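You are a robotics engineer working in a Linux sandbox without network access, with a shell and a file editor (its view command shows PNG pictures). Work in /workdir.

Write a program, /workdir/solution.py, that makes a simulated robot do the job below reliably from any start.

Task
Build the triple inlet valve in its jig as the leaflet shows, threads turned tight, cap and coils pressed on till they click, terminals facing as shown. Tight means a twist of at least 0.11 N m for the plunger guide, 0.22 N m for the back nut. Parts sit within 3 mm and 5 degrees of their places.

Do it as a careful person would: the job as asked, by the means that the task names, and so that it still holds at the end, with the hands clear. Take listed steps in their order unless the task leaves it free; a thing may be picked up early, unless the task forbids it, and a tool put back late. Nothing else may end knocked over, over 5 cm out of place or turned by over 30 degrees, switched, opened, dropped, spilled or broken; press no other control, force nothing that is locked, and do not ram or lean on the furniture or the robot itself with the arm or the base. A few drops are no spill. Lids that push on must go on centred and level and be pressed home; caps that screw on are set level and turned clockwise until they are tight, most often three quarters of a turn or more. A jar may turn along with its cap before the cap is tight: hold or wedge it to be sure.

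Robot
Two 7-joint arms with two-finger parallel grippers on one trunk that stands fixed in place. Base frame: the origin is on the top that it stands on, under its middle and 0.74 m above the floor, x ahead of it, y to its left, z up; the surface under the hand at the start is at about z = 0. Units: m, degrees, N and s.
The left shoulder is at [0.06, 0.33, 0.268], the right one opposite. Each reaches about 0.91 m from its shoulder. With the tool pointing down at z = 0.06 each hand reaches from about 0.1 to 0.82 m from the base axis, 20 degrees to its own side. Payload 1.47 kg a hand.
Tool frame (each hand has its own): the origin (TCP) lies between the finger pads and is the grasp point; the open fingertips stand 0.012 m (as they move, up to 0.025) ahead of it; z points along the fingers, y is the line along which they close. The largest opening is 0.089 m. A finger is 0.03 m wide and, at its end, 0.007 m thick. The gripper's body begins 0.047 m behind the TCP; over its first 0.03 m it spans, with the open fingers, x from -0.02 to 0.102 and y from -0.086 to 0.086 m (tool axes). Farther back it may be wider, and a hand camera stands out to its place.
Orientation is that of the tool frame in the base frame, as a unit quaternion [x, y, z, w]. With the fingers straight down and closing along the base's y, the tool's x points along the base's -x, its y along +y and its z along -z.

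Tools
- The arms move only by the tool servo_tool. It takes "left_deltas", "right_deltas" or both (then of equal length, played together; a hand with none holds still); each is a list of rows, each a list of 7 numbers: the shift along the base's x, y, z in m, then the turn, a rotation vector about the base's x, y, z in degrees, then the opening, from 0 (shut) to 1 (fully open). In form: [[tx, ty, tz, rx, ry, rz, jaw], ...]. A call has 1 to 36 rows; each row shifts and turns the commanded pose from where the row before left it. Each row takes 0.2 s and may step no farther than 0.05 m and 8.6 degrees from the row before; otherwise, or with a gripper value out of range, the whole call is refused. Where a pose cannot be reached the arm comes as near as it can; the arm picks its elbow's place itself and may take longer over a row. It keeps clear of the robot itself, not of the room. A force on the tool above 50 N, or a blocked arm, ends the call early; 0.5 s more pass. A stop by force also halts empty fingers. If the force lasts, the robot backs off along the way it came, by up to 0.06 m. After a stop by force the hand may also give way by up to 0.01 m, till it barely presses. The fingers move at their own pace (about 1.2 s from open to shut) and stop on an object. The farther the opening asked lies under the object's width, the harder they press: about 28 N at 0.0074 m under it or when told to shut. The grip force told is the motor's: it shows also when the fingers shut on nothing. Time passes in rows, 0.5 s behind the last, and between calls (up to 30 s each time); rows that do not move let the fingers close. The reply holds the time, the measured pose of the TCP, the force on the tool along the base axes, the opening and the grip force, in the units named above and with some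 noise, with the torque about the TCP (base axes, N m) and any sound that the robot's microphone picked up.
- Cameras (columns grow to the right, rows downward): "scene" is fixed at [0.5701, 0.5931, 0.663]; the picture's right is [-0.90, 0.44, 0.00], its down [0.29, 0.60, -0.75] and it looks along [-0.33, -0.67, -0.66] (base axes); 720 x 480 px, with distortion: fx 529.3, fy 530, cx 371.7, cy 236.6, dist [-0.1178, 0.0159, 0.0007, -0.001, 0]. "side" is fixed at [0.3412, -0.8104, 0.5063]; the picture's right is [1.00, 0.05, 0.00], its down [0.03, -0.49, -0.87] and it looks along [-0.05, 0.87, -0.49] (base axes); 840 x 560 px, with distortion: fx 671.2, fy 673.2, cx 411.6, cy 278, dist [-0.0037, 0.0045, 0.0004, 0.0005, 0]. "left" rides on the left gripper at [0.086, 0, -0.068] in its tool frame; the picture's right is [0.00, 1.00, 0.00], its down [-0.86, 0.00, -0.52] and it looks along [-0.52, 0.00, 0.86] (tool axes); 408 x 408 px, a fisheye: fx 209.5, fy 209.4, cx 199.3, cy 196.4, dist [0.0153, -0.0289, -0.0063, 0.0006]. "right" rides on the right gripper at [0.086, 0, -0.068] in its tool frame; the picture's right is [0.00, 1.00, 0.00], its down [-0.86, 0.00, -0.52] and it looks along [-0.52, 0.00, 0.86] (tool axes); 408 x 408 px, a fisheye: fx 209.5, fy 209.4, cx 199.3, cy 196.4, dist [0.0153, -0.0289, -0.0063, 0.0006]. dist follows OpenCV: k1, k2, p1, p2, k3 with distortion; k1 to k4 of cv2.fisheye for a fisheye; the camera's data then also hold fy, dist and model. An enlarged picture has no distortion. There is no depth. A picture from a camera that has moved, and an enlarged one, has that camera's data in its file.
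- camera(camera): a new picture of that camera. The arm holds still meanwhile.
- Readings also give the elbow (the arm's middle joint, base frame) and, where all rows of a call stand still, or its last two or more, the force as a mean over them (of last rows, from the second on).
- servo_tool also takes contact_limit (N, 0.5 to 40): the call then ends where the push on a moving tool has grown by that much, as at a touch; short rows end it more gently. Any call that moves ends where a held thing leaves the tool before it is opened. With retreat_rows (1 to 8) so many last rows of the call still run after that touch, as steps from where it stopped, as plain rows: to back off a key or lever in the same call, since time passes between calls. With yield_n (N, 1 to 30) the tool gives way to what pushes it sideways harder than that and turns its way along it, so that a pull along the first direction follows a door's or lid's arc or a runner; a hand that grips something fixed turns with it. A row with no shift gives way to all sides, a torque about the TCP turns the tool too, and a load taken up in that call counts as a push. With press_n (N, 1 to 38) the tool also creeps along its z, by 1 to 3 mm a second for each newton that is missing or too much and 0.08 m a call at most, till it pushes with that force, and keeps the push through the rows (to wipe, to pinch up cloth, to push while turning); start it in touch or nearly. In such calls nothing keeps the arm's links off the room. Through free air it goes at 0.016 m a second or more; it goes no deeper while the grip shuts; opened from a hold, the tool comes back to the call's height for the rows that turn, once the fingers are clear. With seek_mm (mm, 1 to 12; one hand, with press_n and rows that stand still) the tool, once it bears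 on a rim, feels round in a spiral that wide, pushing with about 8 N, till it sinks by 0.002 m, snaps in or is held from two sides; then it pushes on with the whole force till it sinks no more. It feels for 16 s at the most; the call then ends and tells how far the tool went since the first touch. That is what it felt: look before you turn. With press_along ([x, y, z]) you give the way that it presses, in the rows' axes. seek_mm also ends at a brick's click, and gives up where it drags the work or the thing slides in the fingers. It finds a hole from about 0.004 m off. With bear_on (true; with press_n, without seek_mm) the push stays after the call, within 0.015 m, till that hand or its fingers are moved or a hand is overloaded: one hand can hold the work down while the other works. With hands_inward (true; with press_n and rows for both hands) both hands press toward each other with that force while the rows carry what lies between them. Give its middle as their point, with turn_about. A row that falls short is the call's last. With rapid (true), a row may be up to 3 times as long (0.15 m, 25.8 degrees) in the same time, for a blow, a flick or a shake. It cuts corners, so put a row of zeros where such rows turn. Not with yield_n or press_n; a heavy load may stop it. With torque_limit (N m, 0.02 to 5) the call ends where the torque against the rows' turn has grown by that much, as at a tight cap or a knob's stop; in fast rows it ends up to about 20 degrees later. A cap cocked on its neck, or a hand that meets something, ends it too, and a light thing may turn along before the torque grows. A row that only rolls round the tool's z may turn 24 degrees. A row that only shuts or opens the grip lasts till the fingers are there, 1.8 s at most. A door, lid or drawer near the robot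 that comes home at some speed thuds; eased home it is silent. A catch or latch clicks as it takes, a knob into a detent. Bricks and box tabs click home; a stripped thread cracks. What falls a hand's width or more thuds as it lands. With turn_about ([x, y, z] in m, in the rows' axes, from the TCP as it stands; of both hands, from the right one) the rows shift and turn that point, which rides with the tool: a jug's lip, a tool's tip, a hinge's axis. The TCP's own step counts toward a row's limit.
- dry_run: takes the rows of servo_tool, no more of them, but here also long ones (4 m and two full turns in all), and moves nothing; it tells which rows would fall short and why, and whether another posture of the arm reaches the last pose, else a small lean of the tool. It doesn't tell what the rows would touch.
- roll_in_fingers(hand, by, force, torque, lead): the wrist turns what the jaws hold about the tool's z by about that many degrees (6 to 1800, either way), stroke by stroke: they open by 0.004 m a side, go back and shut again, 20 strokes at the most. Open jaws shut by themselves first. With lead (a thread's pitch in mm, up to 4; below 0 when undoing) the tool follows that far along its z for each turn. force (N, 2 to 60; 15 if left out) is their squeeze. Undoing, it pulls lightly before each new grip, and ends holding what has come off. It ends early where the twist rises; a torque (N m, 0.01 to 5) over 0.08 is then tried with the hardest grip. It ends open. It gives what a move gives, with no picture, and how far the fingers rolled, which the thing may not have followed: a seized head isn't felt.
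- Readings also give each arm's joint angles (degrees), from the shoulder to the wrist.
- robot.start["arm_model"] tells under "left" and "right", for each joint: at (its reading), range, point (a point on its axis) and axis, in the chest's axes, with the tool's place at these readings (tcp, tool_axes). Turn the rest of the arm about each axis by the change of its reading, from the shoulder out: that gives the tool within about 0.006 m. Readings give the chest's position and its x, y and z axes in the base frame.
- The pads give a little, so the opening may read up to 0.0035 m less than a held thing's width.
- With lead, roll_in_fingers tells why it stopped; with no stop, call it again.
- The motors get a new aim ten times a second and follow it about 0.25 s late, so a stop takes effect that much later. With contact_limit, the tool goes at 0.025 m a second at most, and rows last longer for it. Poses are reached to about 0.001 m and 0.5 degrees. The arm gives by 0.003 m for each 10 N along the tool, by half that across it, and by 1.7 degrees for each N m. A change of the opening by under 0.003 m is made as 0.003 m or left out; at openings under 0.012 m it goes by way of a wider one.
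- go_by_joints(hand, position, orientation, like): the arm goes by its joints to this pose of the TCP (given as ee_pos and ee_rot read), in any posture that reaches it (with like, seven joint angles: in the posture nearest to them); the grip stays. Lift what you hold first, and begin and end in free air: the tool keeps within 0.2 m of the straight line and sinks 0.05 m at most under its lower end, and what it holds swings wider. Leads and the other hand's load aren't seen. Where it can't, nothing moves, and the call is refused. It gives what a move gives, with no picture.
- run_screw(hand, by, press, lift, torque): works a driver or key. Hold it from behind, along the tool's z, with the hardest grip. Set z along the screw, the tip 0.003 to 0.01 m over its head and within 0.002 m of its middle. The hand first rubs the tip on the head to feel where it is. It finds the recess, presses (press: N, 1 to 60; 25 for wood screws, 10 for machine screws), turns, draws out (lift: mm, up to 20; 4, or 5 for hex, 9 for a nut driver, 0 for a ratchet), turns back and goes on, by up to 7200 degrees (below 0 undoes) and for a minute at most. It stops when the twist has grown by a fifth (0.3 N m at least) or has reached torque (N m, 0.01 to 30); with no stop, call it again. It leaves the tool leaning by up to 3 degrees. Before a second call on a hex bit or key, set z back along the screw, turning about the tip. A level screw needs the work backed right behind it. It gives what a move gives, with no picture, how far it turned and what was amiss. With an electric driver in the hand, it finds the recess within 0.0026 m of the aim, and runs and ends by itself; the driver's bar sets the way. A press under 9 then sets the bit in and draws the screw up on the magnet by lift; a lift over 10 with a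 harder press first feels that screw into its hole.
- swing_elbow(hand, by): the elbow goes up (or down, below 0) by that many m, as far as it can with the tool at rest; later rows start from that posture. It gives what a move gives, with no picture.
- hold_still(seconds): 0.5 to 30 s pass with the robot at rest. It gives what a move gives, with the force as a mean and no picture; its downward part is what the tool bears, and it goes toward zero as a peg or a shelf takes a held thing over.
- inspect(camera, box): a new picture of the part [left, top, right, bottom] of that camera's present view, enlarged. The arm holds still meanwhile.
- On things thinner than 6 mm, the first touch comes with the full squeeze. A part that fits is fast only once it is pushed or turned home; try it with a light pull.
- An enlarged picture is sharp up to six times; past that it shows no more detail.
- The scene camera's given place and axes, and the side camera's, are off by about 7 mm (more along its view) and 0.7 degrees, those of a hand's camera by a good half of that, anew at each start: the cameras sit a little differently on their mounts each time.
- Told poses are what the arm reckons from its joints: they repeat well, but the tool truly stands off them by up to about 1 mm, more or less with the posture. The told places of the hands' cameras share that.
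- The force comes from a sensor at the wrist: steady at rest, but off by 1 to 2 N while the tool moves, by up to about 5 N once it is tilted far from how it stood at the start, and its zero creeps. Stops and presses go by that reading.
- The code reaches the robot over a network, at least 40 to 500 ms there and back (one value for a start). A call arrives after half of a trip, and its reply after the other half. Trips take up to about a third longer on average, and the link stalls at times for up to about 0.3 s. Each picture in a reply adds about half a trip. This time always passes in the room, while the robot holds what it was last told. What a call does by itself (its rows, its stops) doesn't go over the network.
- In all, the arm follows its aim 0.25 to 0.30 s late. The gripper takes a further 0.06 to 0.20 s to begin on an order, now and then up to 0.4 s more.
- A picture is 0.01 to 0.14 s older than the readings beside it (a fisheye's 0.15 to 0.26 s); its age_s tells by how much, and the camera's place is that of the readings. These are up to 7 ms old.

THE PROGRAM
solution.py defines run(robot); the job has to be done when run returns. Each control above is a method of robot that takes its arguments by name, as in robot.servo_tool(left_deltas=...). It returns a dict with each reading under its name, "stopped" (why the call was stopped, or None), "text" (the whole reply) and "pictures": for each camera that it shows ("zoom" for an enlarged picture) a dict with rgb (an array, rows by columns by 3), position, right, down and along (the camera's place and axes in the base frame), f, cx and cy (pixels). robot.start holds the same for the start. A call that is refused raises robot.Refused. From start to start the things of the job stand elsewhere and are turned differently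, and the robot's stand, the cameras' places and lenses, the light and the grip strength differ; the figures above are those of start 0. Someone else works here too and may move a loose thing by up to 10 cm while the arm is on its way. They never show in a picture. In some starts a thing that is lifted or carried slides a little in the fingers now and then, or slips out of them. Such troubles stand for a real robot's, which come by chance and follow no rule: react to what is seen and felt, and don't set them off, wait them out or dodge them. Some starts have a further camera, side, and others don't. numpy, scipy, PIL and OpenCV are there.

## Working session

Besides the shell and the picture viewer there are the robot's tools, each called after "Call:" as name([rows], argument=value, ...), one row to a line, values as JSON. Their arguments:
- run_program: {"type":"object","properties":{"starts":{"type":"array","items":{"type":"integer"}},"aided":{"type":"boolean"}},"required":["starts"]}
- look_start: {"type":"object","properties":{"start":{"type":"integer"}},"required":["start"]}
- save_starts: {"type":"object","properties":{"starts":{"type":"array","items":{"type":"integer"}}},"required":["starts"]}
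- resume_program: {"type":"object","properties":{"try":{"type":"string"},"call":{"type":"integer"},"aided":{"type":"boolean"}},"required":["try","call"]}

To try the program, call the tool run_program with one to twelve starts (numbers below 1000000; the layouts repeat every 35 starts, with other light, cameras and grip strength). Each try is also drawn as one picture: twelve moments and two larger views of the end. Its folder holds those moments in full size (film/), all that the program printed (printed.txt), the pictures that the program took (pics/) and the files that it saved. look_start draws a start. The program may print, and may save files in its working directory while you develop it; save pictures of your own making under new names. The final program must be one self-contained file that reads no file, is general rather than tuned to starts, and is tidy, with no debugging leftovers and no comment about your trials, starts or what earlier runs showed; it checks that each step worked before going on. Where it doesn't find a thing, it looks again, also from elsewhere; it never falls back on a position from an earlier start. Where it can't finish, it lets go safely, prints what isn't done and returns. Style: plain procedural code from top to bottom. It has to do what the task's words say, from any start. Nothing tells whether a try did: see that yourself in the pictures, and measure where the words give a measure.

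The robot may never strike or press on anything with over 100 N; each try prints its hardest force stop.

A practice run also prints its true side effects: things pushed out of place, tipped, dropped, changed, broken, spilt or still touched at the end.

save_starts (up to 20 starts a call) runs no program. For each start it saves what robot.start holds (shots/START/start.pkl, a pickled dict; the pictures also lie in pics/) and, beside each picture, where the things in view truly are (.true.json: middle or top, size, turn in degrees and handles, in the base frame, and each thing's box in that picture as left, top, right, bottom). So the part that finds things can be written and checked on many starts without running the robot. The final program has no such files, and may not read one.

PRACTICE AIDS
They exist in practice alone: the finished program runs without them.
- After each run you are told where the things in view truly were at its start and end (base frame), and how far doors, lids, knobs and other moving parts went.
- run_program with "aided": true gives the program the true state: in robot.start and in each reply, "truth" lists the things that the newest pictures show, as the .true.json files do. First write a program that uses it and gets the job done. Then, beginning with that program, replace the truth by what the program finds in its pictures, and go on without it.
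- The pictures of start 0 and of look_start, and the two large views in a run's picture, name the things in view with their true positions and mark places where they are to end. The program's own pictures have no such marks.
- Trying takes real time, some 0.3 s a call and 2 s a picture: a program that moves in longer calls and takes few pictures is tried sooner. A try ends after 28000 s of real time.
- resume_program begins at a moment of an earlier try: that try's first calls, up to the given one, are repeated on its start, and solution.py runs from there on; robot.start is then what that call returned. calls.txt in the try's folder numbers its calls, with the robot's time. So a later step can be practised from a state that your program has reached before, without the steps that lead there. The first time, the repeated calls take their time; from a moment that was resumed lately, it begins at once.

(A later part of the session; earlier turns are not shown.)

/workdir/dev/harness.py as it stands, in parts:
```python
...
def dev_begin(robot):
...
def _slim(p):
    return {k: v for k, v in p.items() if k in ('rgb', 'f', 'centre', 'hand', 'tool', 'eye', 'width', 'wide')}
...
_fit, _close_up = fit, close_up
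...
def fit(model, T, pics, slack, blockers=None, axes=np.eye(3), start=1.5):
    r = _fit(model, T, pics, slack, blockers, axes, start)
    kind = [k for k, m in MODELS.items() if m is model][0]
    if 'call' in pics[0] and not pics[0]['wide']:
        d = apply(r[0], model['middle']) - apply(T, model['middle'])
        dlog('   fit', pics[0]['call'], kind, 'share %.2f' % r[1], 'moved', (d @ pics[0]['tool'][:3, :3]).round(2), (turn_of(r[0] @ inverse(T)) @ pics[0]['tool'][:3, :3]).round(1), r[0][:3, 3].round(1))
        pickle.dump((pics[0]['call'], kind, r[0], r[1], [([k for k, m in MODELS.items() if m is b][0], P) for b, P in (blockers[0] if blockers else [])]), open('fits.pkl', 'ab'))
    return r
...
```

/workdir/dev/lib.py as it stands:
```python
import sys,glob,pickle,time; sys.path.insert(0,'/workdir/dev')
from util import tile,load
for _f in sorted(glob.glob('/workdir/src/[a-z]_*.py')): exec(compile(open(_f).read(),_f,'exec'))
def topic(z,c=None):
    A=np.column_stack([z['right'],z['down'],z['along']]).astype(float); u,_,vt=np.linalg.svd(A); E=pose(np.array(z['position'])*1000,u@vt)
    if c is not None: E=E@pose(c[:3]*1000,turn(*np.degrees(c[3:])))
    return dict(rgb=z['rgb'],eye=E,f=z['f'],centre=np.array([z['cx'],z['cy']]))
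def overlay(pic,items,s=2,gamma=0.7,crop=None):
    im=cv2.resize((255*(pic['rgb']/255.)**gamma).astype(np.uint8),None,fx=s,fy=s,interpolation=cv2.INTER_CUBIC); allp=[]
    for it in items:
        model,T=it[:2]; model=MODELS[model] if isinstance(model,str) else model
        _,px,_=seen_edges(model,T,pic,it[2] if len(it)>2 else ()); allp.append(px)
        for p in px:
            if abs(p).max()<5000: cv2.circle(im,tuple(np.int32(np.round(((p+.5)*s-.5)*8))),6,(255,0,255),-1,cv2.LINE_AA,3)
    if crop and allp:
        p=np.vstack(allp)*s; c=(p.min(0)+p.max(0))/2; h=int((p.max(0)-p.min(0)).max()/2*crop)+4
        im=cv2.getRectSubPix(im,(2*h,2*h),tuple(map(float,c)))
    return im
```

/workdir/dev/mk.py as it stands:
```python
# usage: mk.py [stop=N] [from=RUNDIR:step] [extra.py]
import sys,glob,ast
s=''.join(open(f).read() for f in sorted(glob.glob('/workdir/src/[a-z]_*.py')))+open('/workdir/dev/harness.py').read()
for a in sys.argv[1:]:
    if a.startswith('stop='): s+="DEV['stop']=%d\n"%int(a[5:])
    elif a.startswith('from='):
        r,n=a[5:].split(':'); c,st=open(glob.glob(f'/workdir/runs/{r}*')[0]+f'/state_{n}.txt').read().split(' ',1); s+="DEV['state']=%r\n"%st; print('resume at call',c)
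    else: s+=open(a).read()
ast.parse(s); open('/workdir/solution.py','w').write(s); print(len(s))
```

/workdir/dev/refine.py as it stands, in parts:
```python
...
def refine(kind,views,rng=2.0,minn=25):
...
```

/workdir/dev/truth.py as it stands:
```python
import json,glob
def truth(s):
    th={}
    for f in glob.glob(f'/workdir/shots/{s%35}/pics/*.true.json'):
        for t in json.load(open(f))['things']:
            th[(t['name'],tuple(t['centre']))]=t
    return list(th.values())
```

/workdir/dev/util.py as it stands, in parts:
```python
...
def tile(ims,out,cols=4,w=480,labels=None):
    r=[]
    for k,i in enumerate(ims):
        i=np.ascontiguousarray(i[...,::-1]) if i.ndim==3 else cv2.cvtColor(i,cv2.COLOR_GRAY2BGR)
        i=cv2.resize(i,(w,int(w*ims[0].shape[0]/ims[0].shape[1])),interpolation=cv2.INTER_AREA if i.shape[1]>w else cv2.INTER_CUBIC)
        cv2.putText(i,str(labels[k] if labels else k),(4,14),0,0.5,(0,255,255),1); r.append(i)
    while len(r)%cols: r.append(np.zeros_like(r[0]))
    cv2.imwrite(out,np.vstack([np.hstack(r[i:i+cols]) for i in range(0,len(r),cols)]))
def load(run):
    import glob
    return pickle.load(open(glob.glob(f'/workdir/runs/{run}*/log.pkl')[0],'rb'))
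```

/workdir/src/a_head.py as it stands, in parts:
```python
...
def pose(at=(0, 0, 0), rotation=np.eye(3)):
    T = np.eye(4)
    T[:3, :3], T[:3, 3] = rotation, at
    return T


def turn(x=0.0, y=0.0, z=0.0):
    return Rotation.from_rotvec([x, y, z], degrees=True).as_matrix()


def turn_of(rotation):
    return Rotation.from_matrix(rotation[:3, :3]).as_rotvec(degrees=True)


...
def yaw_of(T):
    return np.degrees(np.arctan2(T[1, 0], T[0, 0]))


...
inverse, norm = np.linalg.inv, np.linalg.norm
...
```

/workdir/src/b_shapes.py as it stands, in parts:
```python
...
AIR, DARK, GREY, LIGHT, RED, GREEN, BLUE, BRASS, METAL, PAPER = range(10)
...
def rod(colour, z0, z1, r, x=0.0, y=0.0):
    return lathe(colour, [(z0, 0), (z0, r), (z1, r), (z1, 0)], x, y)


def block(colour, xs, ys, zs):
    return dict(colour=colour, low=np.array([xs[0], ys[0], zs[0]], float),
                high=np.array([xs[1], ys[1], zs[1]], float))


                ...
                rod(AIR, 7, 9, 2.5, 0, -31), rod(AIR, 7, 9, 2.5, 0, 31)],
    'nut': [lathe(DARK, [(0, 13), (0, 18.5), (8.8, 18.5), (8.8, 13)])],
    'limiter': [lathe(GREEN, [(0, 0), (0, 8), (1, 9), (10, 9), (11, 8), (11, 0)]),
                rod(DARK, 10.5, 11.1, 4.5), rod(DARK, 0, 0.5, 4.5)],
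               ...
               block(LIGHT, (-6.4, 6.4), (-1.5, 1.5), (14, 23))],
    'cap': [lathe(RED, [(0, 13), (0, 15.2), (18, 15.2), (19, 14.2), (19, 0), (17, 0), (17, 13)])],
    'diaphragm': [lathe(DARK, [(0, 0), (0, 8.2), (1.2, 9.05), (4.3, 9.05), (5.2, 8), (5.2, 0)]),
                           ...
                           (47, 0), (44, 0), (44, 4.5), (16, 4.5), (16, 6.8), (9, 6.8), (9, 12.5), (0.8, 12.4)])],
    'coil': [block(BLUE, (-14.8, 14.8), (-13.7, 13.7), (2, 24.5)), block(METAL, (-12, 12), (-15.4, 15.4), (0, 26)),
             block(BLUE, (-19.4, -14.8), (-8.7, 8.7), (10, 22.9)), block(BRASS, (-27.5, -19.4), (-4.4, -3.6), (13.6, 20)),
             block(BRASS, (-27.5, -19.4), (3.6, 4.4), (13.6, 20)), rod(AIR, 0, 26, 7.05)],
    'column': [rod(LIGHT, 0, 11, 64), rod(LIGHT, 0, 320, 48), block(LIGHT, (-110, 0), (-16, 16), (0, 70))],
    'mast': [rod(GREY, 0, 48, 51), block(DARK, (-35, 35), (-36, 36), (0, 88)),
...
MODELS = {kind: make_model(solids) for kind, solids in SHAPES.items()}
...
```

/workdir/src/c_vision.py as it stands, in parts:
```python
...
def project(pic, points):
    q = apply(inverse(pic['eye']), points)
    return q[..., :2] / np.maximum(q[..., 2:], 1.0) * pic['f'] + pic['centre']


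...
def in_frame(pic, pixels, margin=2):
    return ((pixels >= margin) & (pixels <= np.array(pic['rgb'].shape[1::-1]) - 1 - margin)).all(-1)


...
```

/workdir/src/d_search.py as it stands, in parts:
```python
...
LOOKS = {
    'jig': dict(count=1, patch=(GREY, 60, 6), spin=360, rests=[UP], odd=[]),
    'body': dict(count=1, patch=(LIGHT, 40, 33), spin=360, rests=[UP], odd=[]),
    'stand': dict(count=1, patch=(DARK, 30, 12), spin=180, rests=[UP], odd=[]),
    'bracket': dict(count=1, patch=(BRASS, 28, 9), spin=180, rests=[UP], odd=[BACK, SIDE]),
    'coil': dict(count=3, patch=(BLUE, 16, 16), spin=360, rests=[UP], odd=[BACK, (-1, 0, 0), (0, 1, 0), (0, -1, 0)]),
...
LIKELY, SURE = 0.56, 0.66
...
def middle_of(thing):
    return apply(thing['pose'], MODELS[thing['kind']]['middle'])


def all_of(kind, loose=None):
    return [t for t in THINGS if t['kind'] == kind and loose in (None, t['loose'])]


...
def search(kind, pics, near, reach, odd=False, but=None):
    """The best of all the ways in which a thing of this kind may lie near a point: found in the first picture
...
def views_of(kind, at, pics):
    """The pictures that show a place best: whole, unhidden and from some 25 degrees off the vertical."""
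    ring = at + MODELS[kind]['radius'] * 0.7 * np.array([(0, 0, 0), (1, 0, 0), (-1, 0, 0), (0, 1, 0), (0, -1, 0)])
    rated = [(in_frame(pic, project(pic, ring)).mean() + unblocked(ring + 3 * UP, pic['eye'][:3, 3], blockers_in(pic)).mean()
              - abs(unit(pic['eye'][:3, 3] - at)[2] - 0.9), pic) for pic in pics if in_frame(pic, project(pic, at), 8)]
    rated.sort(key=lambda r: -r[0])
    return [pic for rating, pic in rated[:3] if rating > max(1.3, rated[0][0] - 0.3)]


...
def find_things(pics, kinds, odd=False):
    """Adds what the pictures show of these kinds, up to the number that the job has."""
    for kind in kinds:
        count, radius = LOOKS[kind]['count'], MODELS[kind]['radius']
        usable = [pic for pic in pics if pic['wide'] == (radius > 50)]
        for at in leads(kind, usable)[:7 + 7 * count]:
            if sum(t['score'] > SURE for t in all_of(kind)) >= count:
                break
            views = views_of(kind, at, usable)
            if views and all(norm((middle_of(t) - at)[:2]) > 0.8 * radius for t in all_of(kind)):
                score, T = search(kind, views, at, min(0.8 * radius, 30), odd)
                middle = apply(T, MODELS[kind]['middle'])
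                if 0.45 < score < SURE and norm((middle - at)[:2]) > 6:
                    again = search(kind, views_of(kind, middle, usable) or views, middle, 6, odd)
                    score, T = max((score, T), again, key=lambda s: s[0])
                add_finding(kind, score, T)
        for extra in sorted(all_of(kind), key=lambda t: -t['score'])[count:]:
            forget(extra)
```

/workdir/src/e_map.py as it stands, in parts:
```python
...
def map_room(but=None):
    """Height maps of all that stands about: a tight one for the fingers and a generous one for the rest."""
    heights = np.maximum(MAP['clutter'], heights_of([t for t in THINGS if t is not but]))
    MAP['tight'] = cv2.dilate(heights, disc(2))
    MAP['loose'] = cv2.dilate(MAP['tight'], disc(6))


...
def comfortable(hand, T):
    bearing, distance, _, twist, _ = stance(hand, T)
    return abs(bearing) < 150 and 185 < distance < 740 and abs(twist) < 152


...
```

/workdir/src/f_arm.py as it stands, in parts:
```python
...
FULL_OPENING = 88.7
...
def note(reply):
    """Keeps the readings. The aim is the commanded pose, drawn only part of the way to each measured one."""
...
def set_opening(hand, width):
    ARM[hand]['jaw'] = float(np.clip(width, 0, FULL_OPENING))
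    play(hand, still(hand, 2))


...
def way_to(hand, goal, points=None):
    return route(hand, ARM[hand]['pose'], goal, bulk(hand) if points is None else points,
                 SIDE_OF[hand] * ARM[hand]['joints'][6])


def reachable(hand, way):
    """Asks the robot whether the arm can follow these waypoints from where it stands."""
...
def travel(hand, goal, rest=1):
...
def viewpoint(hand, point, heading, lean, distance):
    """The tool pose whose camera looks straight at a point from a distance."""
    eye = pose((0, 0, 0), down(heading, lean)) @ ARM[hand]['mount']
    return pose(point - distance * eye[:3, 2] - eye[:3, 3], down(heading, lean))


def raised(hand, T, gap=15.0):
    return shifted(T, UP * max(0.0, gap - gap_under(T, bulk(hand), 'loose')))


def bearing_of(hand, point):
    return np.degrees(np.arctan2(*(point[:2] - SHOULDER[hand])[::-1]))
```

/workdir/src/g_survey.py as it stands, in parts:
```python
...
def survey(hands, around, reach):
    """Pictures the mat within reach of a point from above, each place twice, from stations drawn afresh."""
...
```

```bash
cd /workdir; python3 - <<'E'
p='src/d_search.py'; s=open(p).read()
s=s.replace('''                if 0.45 < score < SURE and norm((middle - at)[:2]) > 6:
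                    again = search(kind, views_of(kind, middle, usable) or views, middle, 6, odd)
                    score, T = max((score, T), again, key=lambda s: s[0])
''','''                if 0.48 < score < SURE:
                    views = sorted(views_of(kind, middle, usable) or views, key=lambda pic, first=views[0]: pic is first)
                    score, T = max((score, T), search(kind, views, middle, 0.4 * radius, odd), key=lambda s: s[0])
''')
s=s.replace("rated = [(in_frame(pic, project(pic, ring)).mean() +","rated = [(in_frame(pic, project(pic, 1.7 * ring - 0.7 * at)).mean() +")
open(p,'w').write(s)
E
python3 dev/test_find.py 014_start0 013_start9 013_start33 | cut -c1-600
cat > dev/q.py <<'E'
exec(open('/workdir/dev/refine.py').read().split("if __name__")[0])
V=pickle.load(open('/workdir/runs/017_start0/views.pkl','rb')); ims=[]
for kind in ('nut','coil','bracket','filter','limiter'):
    P=[p for k,T,p in V if k==kind]; T=[T for k,T,p in V if k==kind][0]; T[2,3]=0
    T,s,_=fit(MODELS[kind],T,P,(3,3,0,0,0,3 if LOOKS[kind]['spin'] else 0)); print(T[:3,3].round(2),round(s,2))
    print('  single', [(fit(MODELS[kind],T,[p],(3,3,0,0,0,0))[0][:3,3]-T[:3,3])[:2].round(1).tolist() for p in P])
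    refine(kind,[(p,T) for p in P],minn=14,rng=1.5)
    if kind in('nut','coil'): ims+=[overlay(P[k],[(kind,T)],crop=1.15) for k in (0,3,5)]+[overlay(P[5],[],2)]
tile(ims,'dev/a.png',4,440)
E
python3 dev/q.py
```

```text
95 ['jig 1', 'body 0', 'stan 0', 'brac 1', 'coil 3', 'cap 1', 'limi 1', 'nut 1', 'guid 1', 'filt 1', 'diap 1', 'plun 19']
0 body 0.71/1 ?stan 0.76@278,169 brac 0.78/0 coil 0.66/1 coil 0.70/1 ?cap 0.80@125,-251 limi 0.70/1 ?nut 0.82@249,-313 guid 0.67/1(up0.0) guid 0.70/1(up0.0) guid 0.67/1(up0.0) filt 0.79/1 diap 0.79/1 diap 0.77/1 diap 0.78/1 plun 0.68/1 plun 0.60/2 plun 0.66/0 ?jig 0.77@375,-50 coil 0.66/1
   MISSED []
100 ['jig 1', 'body 1', 'stan 1', 'brac 1', 'coil 2', 'cap 1', 'limi 1', 'nut 2', 'guid 3', 'filt 1', 'diap 2', 'plun 18']
9 ?jig 0.81@376,98 body 0.70/2 ?stan 0.81@278,318 brac 0.84/0 coil 0.72/2 coil 0.70/1 coil 0.72/1 ?cap 0.80@435,-146 limi 0.72/1 ?nut 0.76@105,-137 guid 0.72/2(up0.0) guid 0.69/2(up0.0) guid 0.74/2(up0.0) filt 0.79/2 diap 0.78/2 diap 0.79/2 diap 0.84/2 plun 0.68/1 plun 0.69/2 ?plun 0.58@124,-331(up0.0)
   MISSED [('plunger', [66.0, 244.0, 15.0])]
100 ['jig 1', 'body 8', 'stan 1', 'brac 1', 'coil 2', 'cap 1', 'limi 1', 'nut 1', 'guid 3', 'filt 1', 'diap 2', 'plun 16']
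33 ?jig 0.80@327,302 body 0.61/1 ?stan 0.85@229,522 brac 0.83/1 coil 0.68/1 coil 0.72/2 coil 0.72/2 ?cap 0.79@199,176 limi 0.72/1 ?nut 0.78@132,-3 guid 0.69/3(up0.0) guid 0.70/3(up0.0) guid 0.68/2(up0.0) filt 0.78/1 diap 0.77/1 diap 0.79/2 diap 0.77/1 plun 0.67/3 plun 0.64/3 plun 0.69/2
   MISSED []
[ 248.92 -313.12    0.  ] 0.4
  single [[-0.2, 0.1], [0.4, -0.1], [0.0, -0.2], [-0.0, 0.2], [0.1, -0.2], [-0.1, 0.2]]
nut r13>13.5 z0>1.4 n354 0.11>0.47 | r13>13.5 z8.8>9.5 n612 0.12>0.54 | r18.5>18.6 z0>0.2 n288 0.43>0.43 | r18.5>18.7 z8.8>9.4 n870 0.31>0.52 | wall18.5>18.8 0>0.0 n120 0.29>0.45
[ 420.56 -201.43    0.  ] 0.55
  single [[-0.3, -0.0], [0.3, 0.1], [0.3, -0.1], [-0.1, -0.1], [-0.1, 0.3], [-0.1, 0.2]]
coil r7>7.1 z0>-0.4 n98 0.64>0.66 | r7>7.1 z26>26.8 n330 0.37>0.60 | x-27.5>-28.1 y-4.4>-3.6 n27 0.11>0.76 | x-27.5>-28.0 y-3.6>-3.7 n36 0.53>0.79 | x-27.5>-28.2 y3.6>4.8 n36 0.17>0.75 | x-27.5>-28.0 y4.4>4.3 n27 0.48>0.84 | x-19.4>-19.9 y-8.7>-8.7 n64 0.26>0.68 | x-19.4>-19.5 y-3.6>-4.5 n18 0.01>0.65 | x-19.4>-20.2 y3.6>4.6 n18 0.47>0.94 | x-19.4>-20.1 y8.7>8.8 n71 0.38>0.79 | x-14.8>-14.8 y-13.7>-13.2 n85 0.39>0.51 | x-14.8>-15.0 y13.7>13.8 n90 0.34>0.61 | x-12>-12.0 y-15.4>-14.9 n70 0.48>0.57 | x-12>-11.9 y15.4>15.5 n91 0.44>0.51 | x12>12.0 y-15.4>-15.7 n72 0.22>0.67 | x12>12.2 y15.4>15.6 n79 0.37>0.68 | x14.8>14.4 y-13.7>-14.3 n87 0.63>0.90 | x14.8>14.5 y13.7>14.3 n87 0.41>0.59 | y-15.4>-14.9 z0>0.1 n31 0.29>0.72 | y-15.4>-15.4 z26>26.6 n186 0.27>0.62 | y-13.7>-13.8 z24.5>24.5 n41 0.43>0.49 | y-8.7>-8.8 z22.9>24.1 n34 0.27>0.64 | y-4.4>-4.4 z13.6>13.5 n19 0.88>0.88 | y-4.4>-3.5 z20>19.8 n62 0.62>0.68 | y-3.6>-3.6 z13.6>13.6 n36 0.79>0.79 | y-3.6>-3.5 z20>19.8 n63 0.62>0.67 | y3.6>4.0 z13.6>13.0 n29 0.38>0.78 | y3.6>3.6 z20>20.0 n63 0.63>0.63 | y4.4>4.3 z13.6>13.3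 n24 0.66>0.82 | y4.4>4.5 z20>19.8 n63 0.55>0.62 | y8.7>9.0 z22.9>23.2 n34 0.42>0.59 | y13.7>14.0 z24.5>24.8 n41 0.39>0.55 | y15.4>15.1 z0>-0.4 n62 0.41>0.67 | y15.4>15.6 z26>26.8 n186 0.31>0.69 | z2>3.3 x-14.8>-15.1 n32 0.40>0.55 | z2>1.5 x14.8>14.5 n70 0.43>0.83 | z10>10.5 x-19.4>-20.0 n45 0.09>0.72 | z20>20.3 x-27.5>-28.0 n24 0.02>0.66 | z22.9>23.7 x-19.4>-19.8 n132 0.14>0.61 | z24.5>25.1 x-14.8>-14.8 n210 0.34>0.59 | z24.5>25.0 x14.8>14.9 n210 0.48>0.64 | z26>26.9 x-12>-12.0 n234 0.41>0.65 | z26>26.8 x12>12.1 n234 0.32>0.72
[407.62 -50.56   0.  ] 0.08
  single [[-2.1, -2.8], [-1.0, -1.3], [1.2, 0.9], [2.3, 0.9], [0.5, 0.4], [-1.4, -0.0]]
bracket r2.5>2.2 z7>6.5 n66 0.09>0.14 | r2.5>1.4 z9>10.5 n142 0.08>0.17 | r13.6>12.9 z7>7.5 n291 0.17>0.23 | r13.6>14.3 z9>9.8 n410 0.15>0.22 | x18>18.1 y-40>-40.2 n18 0.06>0.09 | y-40>-40.4 z7>6.8 n29 0.02>0.03 | y-40>-40.8 z9>8.3 n117 0.07>0.09 | y40>41.5 z9>9.6 n95 0.03>0.10 | z0>0.3 x-18>-17.0 n53 0.01>0.02 | z0>0.5 x-16.1>-17.0 n14 0.21>0.54 | z0>0.2 x18>17.9 n56 0.06>0.07 | z7>7.3 x-18>-17.2 n116 0.02>0.06 | z7>7.1 x18>17.4 n183 0.15>0.22 | z9>10.4 x-18>-18.2 n259 0.09>0.11 | z9>8.6 x18>18.8 n384 0.14>0.19
[ 296.78 -184.61    0.  ] 0.73
  single [[-0.1, -0.1], [0.2, -0.0], [0.0, 0.2], [-0.0, -0.5], [-0.2, -0.1], [0.1, -0.0]]
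filter r9>9.1 z2>2.1 n179 0.67>0.70 | r9>9.1 z14>14.3 n398 0.49>0.61 | wall9>9.1 0>0.0 n192 0.51>0.54 | x-6.4>-6.2 y-1.5>-2.5 n48 0.57>0.70 | x-6.4>-6.6 y1.5>1.5 n48 0.42>0.52 | x6.4>6.7 y-1.5>-1.4 n60 0.46>0.62 | x6.4>6.3 y1.5>1.6 n60 0.42>0.48 | y-1.5>-1.7 z14>13.8 n51 0.55>0.86 | y-1.5>-1.5 z23>23.3 n102 0.50>0.57 | y1.5>1.9 z14>13.9 n51 0.59>0.92 | y1.5>1.7 z23>23.1 n102 0.34>0.54 | z14>14.1 x6.4>6.3 n16 0.73>0.89 | z23>23.2 x-6.4>-6.5 n24 0.44>0.57 | z23>23.3 x6.4>6.4 n24 0.43>0.51
[ 435.46 -275.48    0.  ] 0.53
  single [[-0.1, -0.4], [-0.0, 0.3], [0.7, -0.3], [0.1, -0.1], [0.0, 0.1], [-0.1, 0.1]]
limiter r4.5>4.5 z11.1>11.4 n210 0.49>0.54 | r8>9.1 z11>10.2 n372 0.29>0.49 | r9>9.3 z1>1.6 n157 0.36>0.50 | r9>9.1 z10>10.2 n420 0.37>0.48 | wall9>9.2 0>0.0 n144 0.27>0.54
```

View /workdir/dev/a.png

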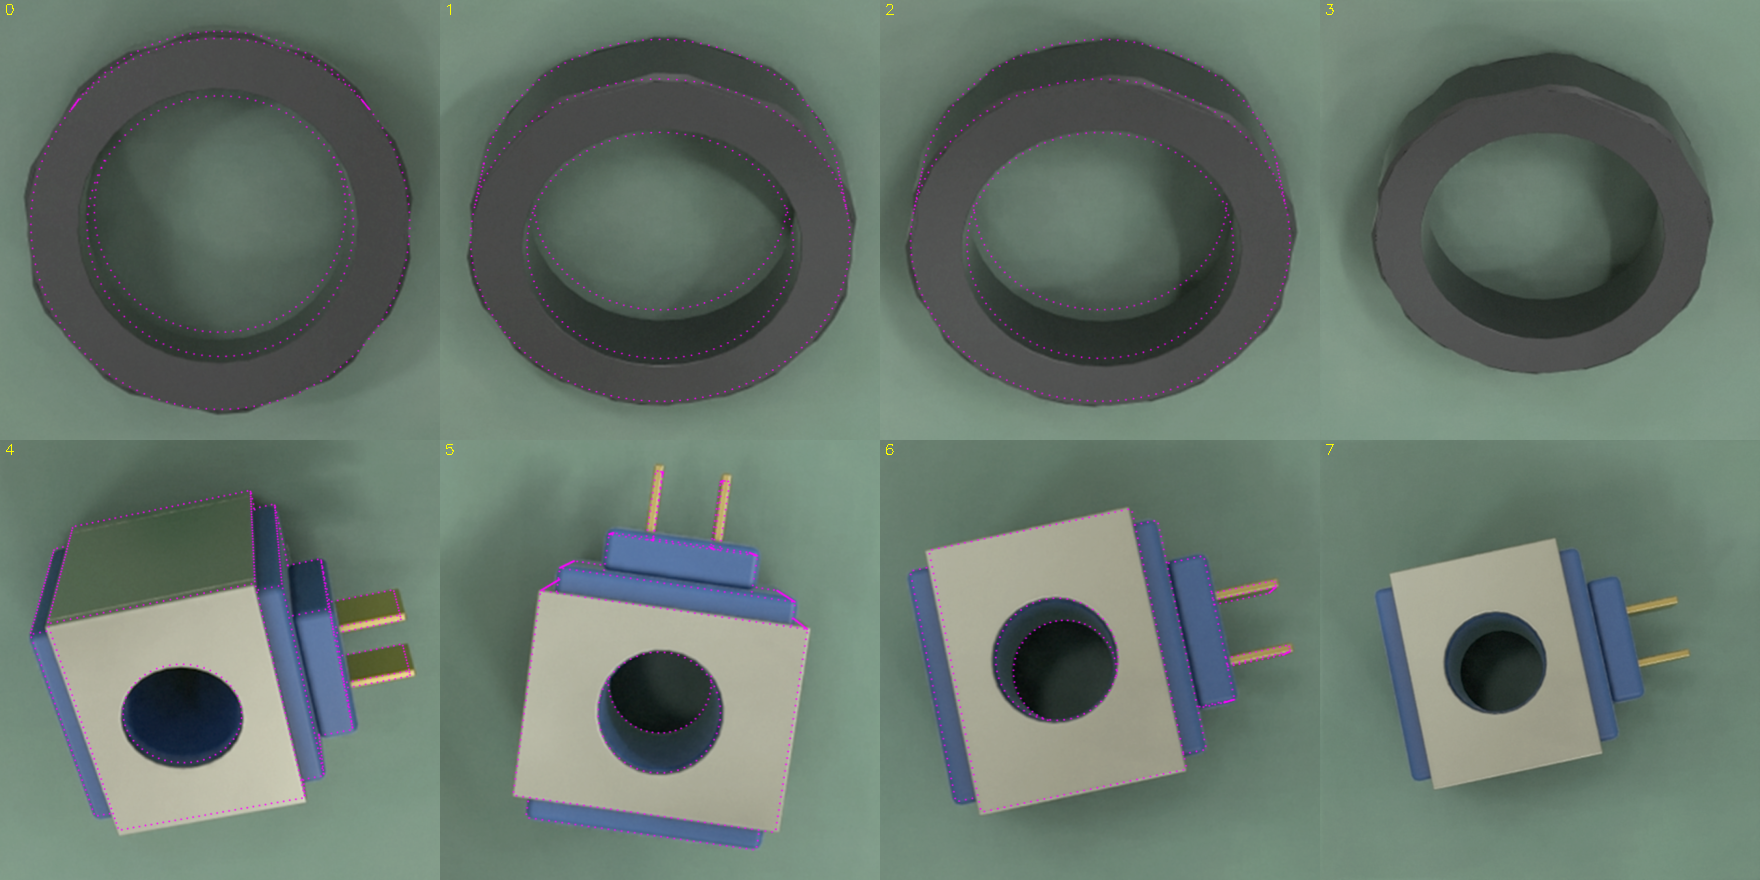

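```bash
cd /workdir; python3 - <<'E'
p='src/b_shapes.py'; s=open(p).read()
s=s.replace("[(0, 13), (0, 18.5), (8.8, 18.5), (8.8, 13)]","[(0, 14.7), (0, 18.7), (9.3, 18.7), (9.3, 13.5), (1.2, 13.5)]")
a=s.index("    'coil': ["); b=s.index("    'column'")
s=s[:a]+'''    'coil': [block(BLUE, (-14.9, 14.8), (-14, 14), (2, 24.8)), block(METAL, (-12, 12), (-15.5, 15.5), (0, 26.5)),
             block(BLUE, (-19.9, -14.9), (-8.8, 8.8), (10.3, 23.4)), rod(AIR, 0, 26.5, 7.1)]
            + [block(BRASS, (-28, -19.9), (y - 0.4, y + 0.4), (13.4, 19.8)) for y in (-4, 4)],
'''+s[b:]
s=s.replace("[(0, 0), (0, 8), (1, 9), (10, 9), (11, 8), (11, 0)]","[(0, 0), (0, 8), (1.2, 9.1), (10, 9.1), (11, 8), (11, 0)]")
open(p,'w').write(s)
E
cat > dev/q.py <<'E'
exec(open('/workdir/dev/refine.py').read().split("if __name__")[0])
D=pickle.load(open('/workdir/runs/014_start0/survey.pkl','rb')); T=[t for t in D['things'] if t['kind']=='cap'][0]['pose']; T[2,3]=0
P=[p for p in D['pics'] if not p['wide'] and in_frame(p,project(p,T[:3,3]),25)]
L=lambda c:pickle.load(open('/workdir/runs/015_start0/cu_%04d.pkl'%c,'rb'))
T,s,_=fit(MODELS['cap'],T,P,(3,3,0,0,0,0)); print(len(P),T[:3,3].round(2),s)
refine('cap',[(p,T) for p in P+[L(363),L(368)]],minn=14,rng=2.5)
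T2=pose((222,-17.3,0)); T3=pose((409.3,-49,66))
T3,s,_=fit(MODELS['cap'],T3,[L(401),L(403)],(3,3,3,0,0,0)); print(T3[:3,3])
tile([overlay(L(363),[('cap',T)],crop=1.3),overlay(L(368),[('cap',T)],crop=1.3),overlay(L(401),[('cap',T3)],crop=1.9),overlay(L(403),[('cap',T3)],crop=1.9)],'dev/a.png',4,440)
E
python3 dev/q.py
```

```text
2 [ 125.43 -251.87    0.  ] 0.7150720200653203
cap r14.2>14.9 z19>18.8 n444 0.32>0.55 | r15.2>15.5 z0>0.5 n222 0.59>0.63 | r15.2>15.2 z18>17.7 n384 0.58>0.62 | wall15.2>15.0 0>0.0 n184 0.49>0.51
[409.75804527 -48.5203549   65.54008258]
```

View /workdir/dev/a.png

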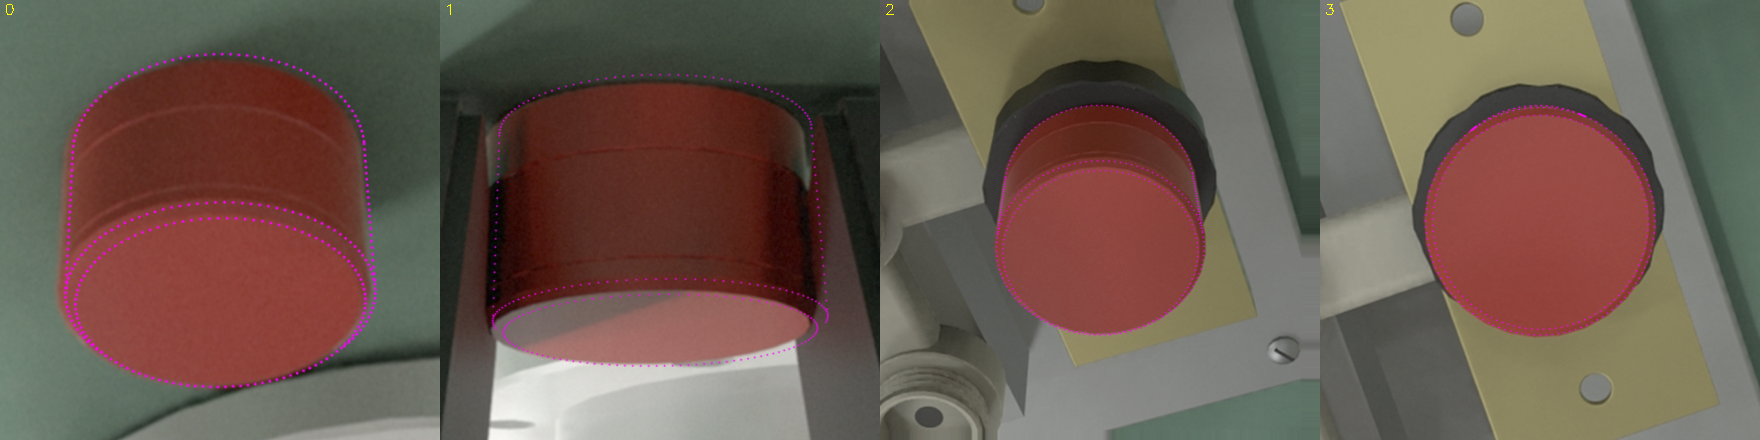

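```bash
cd /workdir; cat > dev/x1.py <<'E'
def run(robot):
    dev_begin(robot); note(robot.start)
    hand='right'; set_opening(hand,FULL_OPENING); out=[]
    t=all_of('cap')[0]; t['pose']=pose((222,-17,0)); map_room()
    for kind in ('cap','nut'):
        t=all_of(kind)[0]
        p=middle_of(t); n=0
        for tw,lean in ((0,0),(60,-15),(120,0),(-60,25),(-120,-15),(0,35),(0,-25),(-100,0)):
            spot=raised(hand,viewpoint(hand,p,bearing_of(hand,p)+tw,lean,150))
            if n<7 and comfortable(hand,spot) and reachable(hand,way_to(hand,spot)):
                travel(hand,spot,rest=3); n+=1
                out.append((kind,t['pose'],_slim(_close_up(hand,p,MODELS[kind]['radius']+(6 if kind=='cap' else 30)))))
        print(kind,n)
    pickle.dump(out,open('views.pkl','wb'))
E
python3 dev/mk.py from=015:5 dev/x1.py
```

```text
resume at call 343
176245
```

Call:
resume_program(try="015_start0", call=376, aided=true)

```text
start 0: the program ran to its end; ended at 744 s after 44 calls; force stops 0; side effects: none; picture: runs/018_start0/film.png
truly, at the start (base frame, m): triple valve body middle [0.227, 0.007, 0.031], turned 85.0 degrees; valve diaphragm middle [0.184, 0.13, 0.007], turned 35.0 degrees; valve plunger middle [0.166, 0.18, 0.015], turned 13.0 degrees; valve diaphragm middle [0.337, 0.123, 0.007], turned 153.0 degrees; valve plunger middle [0.395, 0.151, 0.015], turned 31.0 degrees; valve diaphragm middle [0.437, 0.106, 0.007], turned 100.0 degrees; valve plunger middle [0.33, -0.216, 0.015], turned -111.0 degrees; valve bracket middle [0.329, -0.311, 0.005], turned 62.0 degrees; flow limiter middle [0.436, -0.276, 0.006], turned -42.0 degrees; basket filter middle [0.297, -0.185, 0.012], turned -65.0 degrees; plunger guide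 middle [0.273, 0.284, 0.015], turned -157.0 degrees; valve coil middle [0.424, -0.207, 0.013], turned 31.0 degrees; plunger guide middle [0.107, 0.234, 0.015], turned -2.0 degrees; valve coil middle [0.117, 0.053, 0.013], turned -148.0 degrees; plunger guide middle [0.397, 0.26, 0.015], turned 114.0 degrees; valve coil middle [0.092, -0.048, 0.013], turned 93.0 degrees
truly, at the end (base frame, m): triple valve body middle [0.382, -0.05, 0.039], turned -90.0 degrees; valve diaphragm middle [0.184, 0.13, 0.007], turned 35.0 degrees; valve plunger middle [0.166, 0.18, 0.015], turned 13.0 degrees; valve diaphragm middle [0.337, 0.123, 0.007], turned 153.0 degrees; valve plunger middle [0.395, 0.151, 0.015], turned 31.0 degrees; valve diaphragm middle [0.437, 0.106, 0.007], turned 100.0 degrees; valve plunger middle [0.33, -0.216, 0.015], turned -111.0 degrees; valve bracket middle [0.409, -0.05, 0.05], turned 90.0 degrees; flow limiter middle [0.41, -0.05, 0.05], turned 6.0 degrees; basket filter middle [0.41, -0.05, 0.067], turned -76.0 degrees; plunger guide middle [0.273, 0.284, 0.015], turned -157.0 degrees; valve coil middle [0.424, -0.207, 0.013], turned 31.0 degrees; plunger guide middle [0.107, 0.234, 0.015], turned -2.0 degrees; valve coil middle [0.117, 0.053, 0.013], turned -148.0 degrees; plunger guide middle [0.397, 0.26, 0.015], turned 114.0 degrees; valve coil middle [0.092, -0.048, 0.013], turned 93.0 degrees
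cap 7
nut 7
```

```bash
cd /workdir; sed -i "s/\[(0, 13), (0, 15.2), (18, 15.2), (19, 14.2), (19, 0), (17, 0), (17, 13)\]/[(0, 13), (0, 15.2), (18.7, 15.2), (18.7, 0), (17, 0), (17, 13)]/" src/b_shapes.py; cat > dev/q.py <<'E'
exec(open('/workdir/dev/refine.py').read().split("if __name__")[0])
V=pickle.load(open('/workdir/runs/018_start0/views.pkl','rb')); ims=[]
for kind in ('cap','nut'):
    P=[p for k,T,p in V if k==kind]; T=[T for k,T,p in V if k==kind][0]
    if kind=='nut': T=pose((409.5,-49.5,54))
    T,s,_=fit(MODELS[kind],T,P,(3,3,0 if kind=='cap' else 3,0,0,0)); print(T[:3,3].round(2),round(s,2))
    print('  single', [(fit(MODELS[kind],T,[p],(3,3,0,0,0,0))[0][:3,3]-T[:3,3])[:2].round(1).tolist() for p in P])
    refine(kind,[(p,T) for p in P],minn=14,rng=2)
    ims+=[overlay(P[k],[(kind,T)],crop=1.15 if kind=='cap' else 2.2) for k in (0,1,4,6)]
B=pose((354,-49.6,8)); B,s,_=fit(MODELS['body'],B,P,(2,2,2,0,0,1),[[(MODELS['nut'],T)]]*7); print('body',B[:3,3],yaw_of(B),s)
Br,s,_=fit(MODELS['bracket'],pose((409,-49.6,45)),P,(2,2,2,0,0,3),[[(MODELS['nut'],T)]]*7); print('bracket',Br[:3,3],yaw_of(Br),s)
F,s,_=max((fit(MODELS['filter'],pose((409.5,-49.6,55.2),turn(z=a)),P,(2,2,2,0,0,8),[[(MODELS['body'],B)]]*7) for a in range(0,180,15)),key=lambda r:r[1]); print('filter',F[:3,3],yaw_of(F),s)
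tile(ims,'dev/a.png',4,440)
E
python3 dev/q.py
```

```text
[221.36 -18.41   0.  ] 0.37
  single [[0.4, 0.5], [-0.7, 1.1], [-1.1, 0.2], [0.5, -0.2], [0.5, -1.2], [-0.3, 0.2], [0.6, -0.7]]
cap r15.2>15.6 z0>0.7 n335 0.36>0.51 | r15.2>15.6 z18.7>17.7 n833 0.18>0.41 | wall15.2>15.7 0>0.0 n336 0.21>0.45
[409.15 -48.7   54.44] 0.42
  single [[-0.1, 0.1], [0.2, -0.3], [0.1, 0.2], [0.1, -0.3], [-0.2, -0.0], [-0.1, 0.0], [0.2, 0.1]]
nut r13.5>13.3 z1.2>0.5 n443 0.26>0.29 | r13.5>13.1 z9.3>10.1 n742 0.35>0.44 | r14.7>14.4 z0>-0.4 n72 0.20>0.31 | r18.7>18.7 z0>0.3 n322 0.56>0.64 | r18.7>18.8 z9.3>9.0 n1029 0.51>0.54 | wall18.7>19.0 0>0.0 n120 0.43>0.63
body [353.762785   -49.54934788   8.33646136] 0.7646571456324276 0.42766852595052807
bracket [408.14255225 -49.12212796  45.47762556] 0.5317477809604181 0.5408455309042738
filter [409.16359048 -49.12633602  55.54963318] 104.44326671587778 0.5466444168619002
```

View /workdir/dev/a.png

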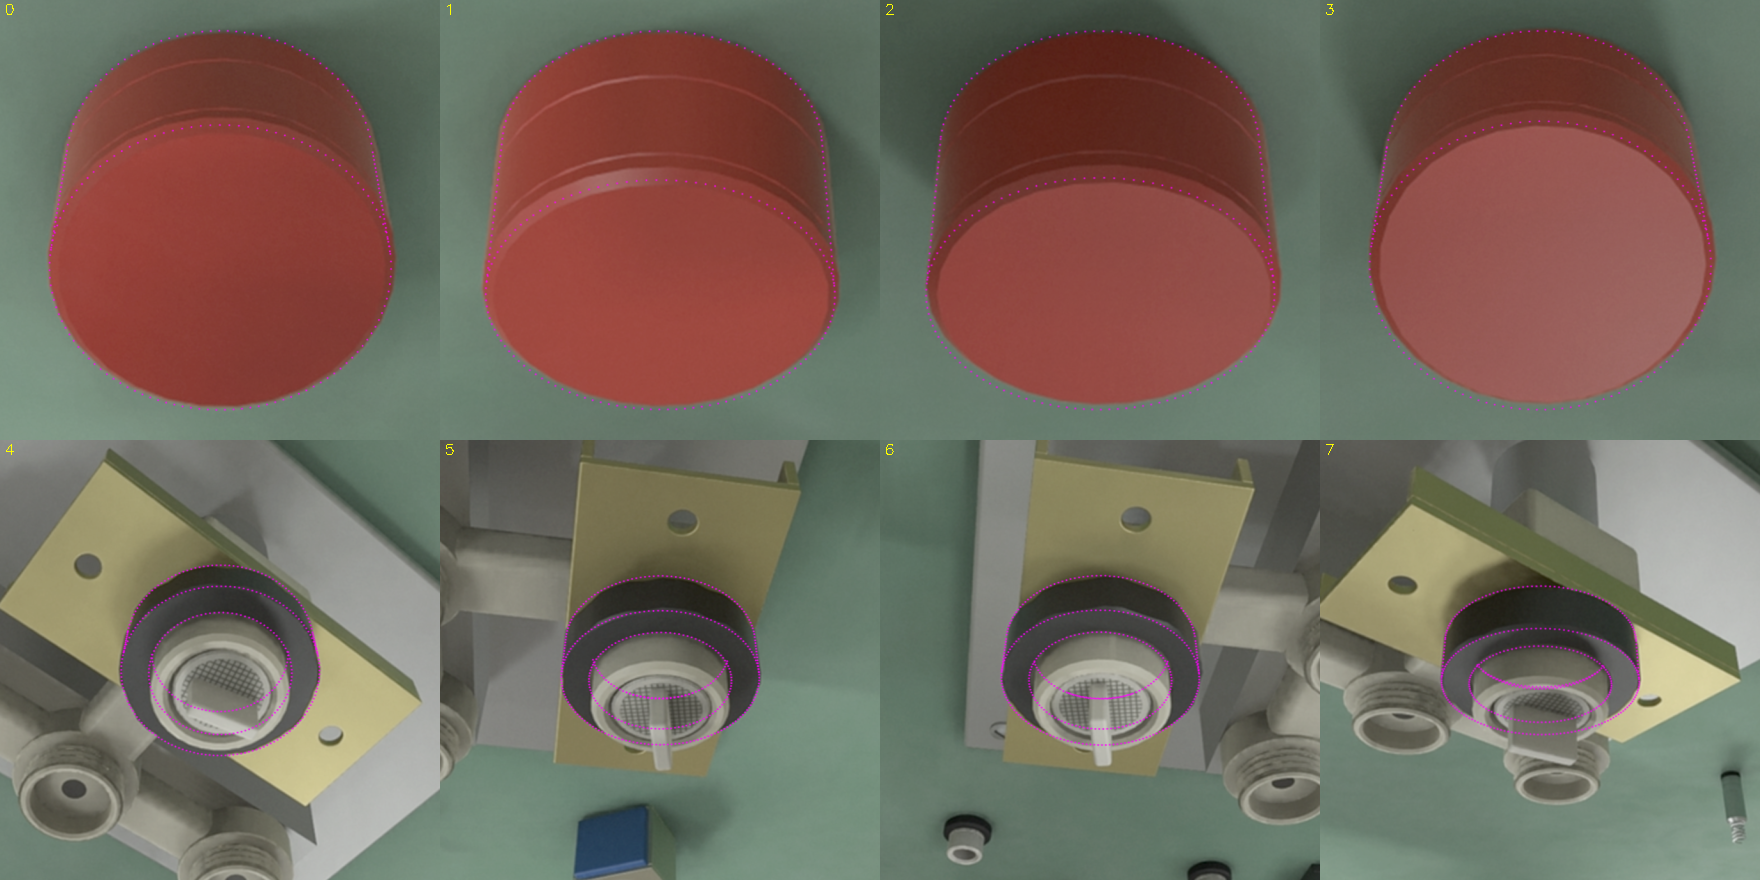

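```bash
cd /workdir; sed -i "s/\[(0, 13), (0, 15.2), (18.7, 15.2), (18.7, 0), (17, 0), (17, 13)\]/[(0, 13), (0, 15.5), (17, 15.5), (18, 14.6), (18, 0), (16, 0), (16, 13)]/" src/b_shapes.py; cat > dev/q.py <<'E'
exec(open('/workdir/dev/refine.py').read().split("if __name__")[0])
V=pickle.load(open('/workdir/runs/018_start0/views.pkl','rb')); ims=[]
kind='cap'
P=[p for k,T,p in V if k==kind]; T=[T for k,T,p in V if k==kind][0]
T,s,_=fit(MODELS[kind],T,P,(3,3,1,0,0,0)); print(T[:3,3].round(2),round(s,2))
print('  single', [(fit(MODELS[kind],T,[p],(3,3,0,0,0,0))[0][:3,3]-T[:3,3])[:2].round(1).tolist() for p in P])
refine(kind,[(p,T) for p in P],minn=14,rng=2)
L=lambda c:pickle.load(open('/workdir/runs/015_start0/cu_%04d.pkl'%c,'rb'))
T3,s,_=fit(MODELS['cap'],pose((409.3,-49,66)),[L(401),L(403)],(3,3,3,0,0,0)); print(T3[:3,3],s)
T4,s,_=fit(MODELS['cap'],pose((409.3,-49,66)),[L(401),L(403)],(3,3,3,5,5,0)); print(T4[:3,3],turn_of(T4),s)
N,s,_=fit(MODELS['nut'],pose((409.3,-49,54.4)),[L(401),L(403)],(3,3,3,0,0,0),[[(MODELS['cap'],T3)]]*2); print(N[:3,3],s)
tile([overlay(L(401),[('cap',T3),('nut',N,[(MODELS['cap'],T3)])],3,crop=1.3),overlay(L(401),[],3)[250:950,250:950]],'dev/a.png',2,600)
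E
python3 dev/q.py
```

```text
[221.3  -18.6    0.66] 0.67
  single [[0.1, -0.1], [0.1, 0.2], [-0.3, 0.4], [0.2, -0.1], [-0.2, -0.1], [-0.4, -0.2], [0.1, -0.1]]
cap r14.6>14.6 z18>18.1 n798 0.47>0.48 | r15.5>15.6 z0>0.1 n341 0.58>0.62 | r15.5>15.5 z17>16.9 n743 0.51>0.54 | wall15.5>15.7 0>0.0 n308 0.40>0.45
[409.66513849 -48.83638383  65.52203865] 0.7886956973972993
[409.68864095 -48.81767739  65.54675506] [ 0.02247476 -0.06060763 -0.02042563] 0.7849303078789882
[409.76513112 -48.83835798  55.06808128] 0.6475381308225424
```

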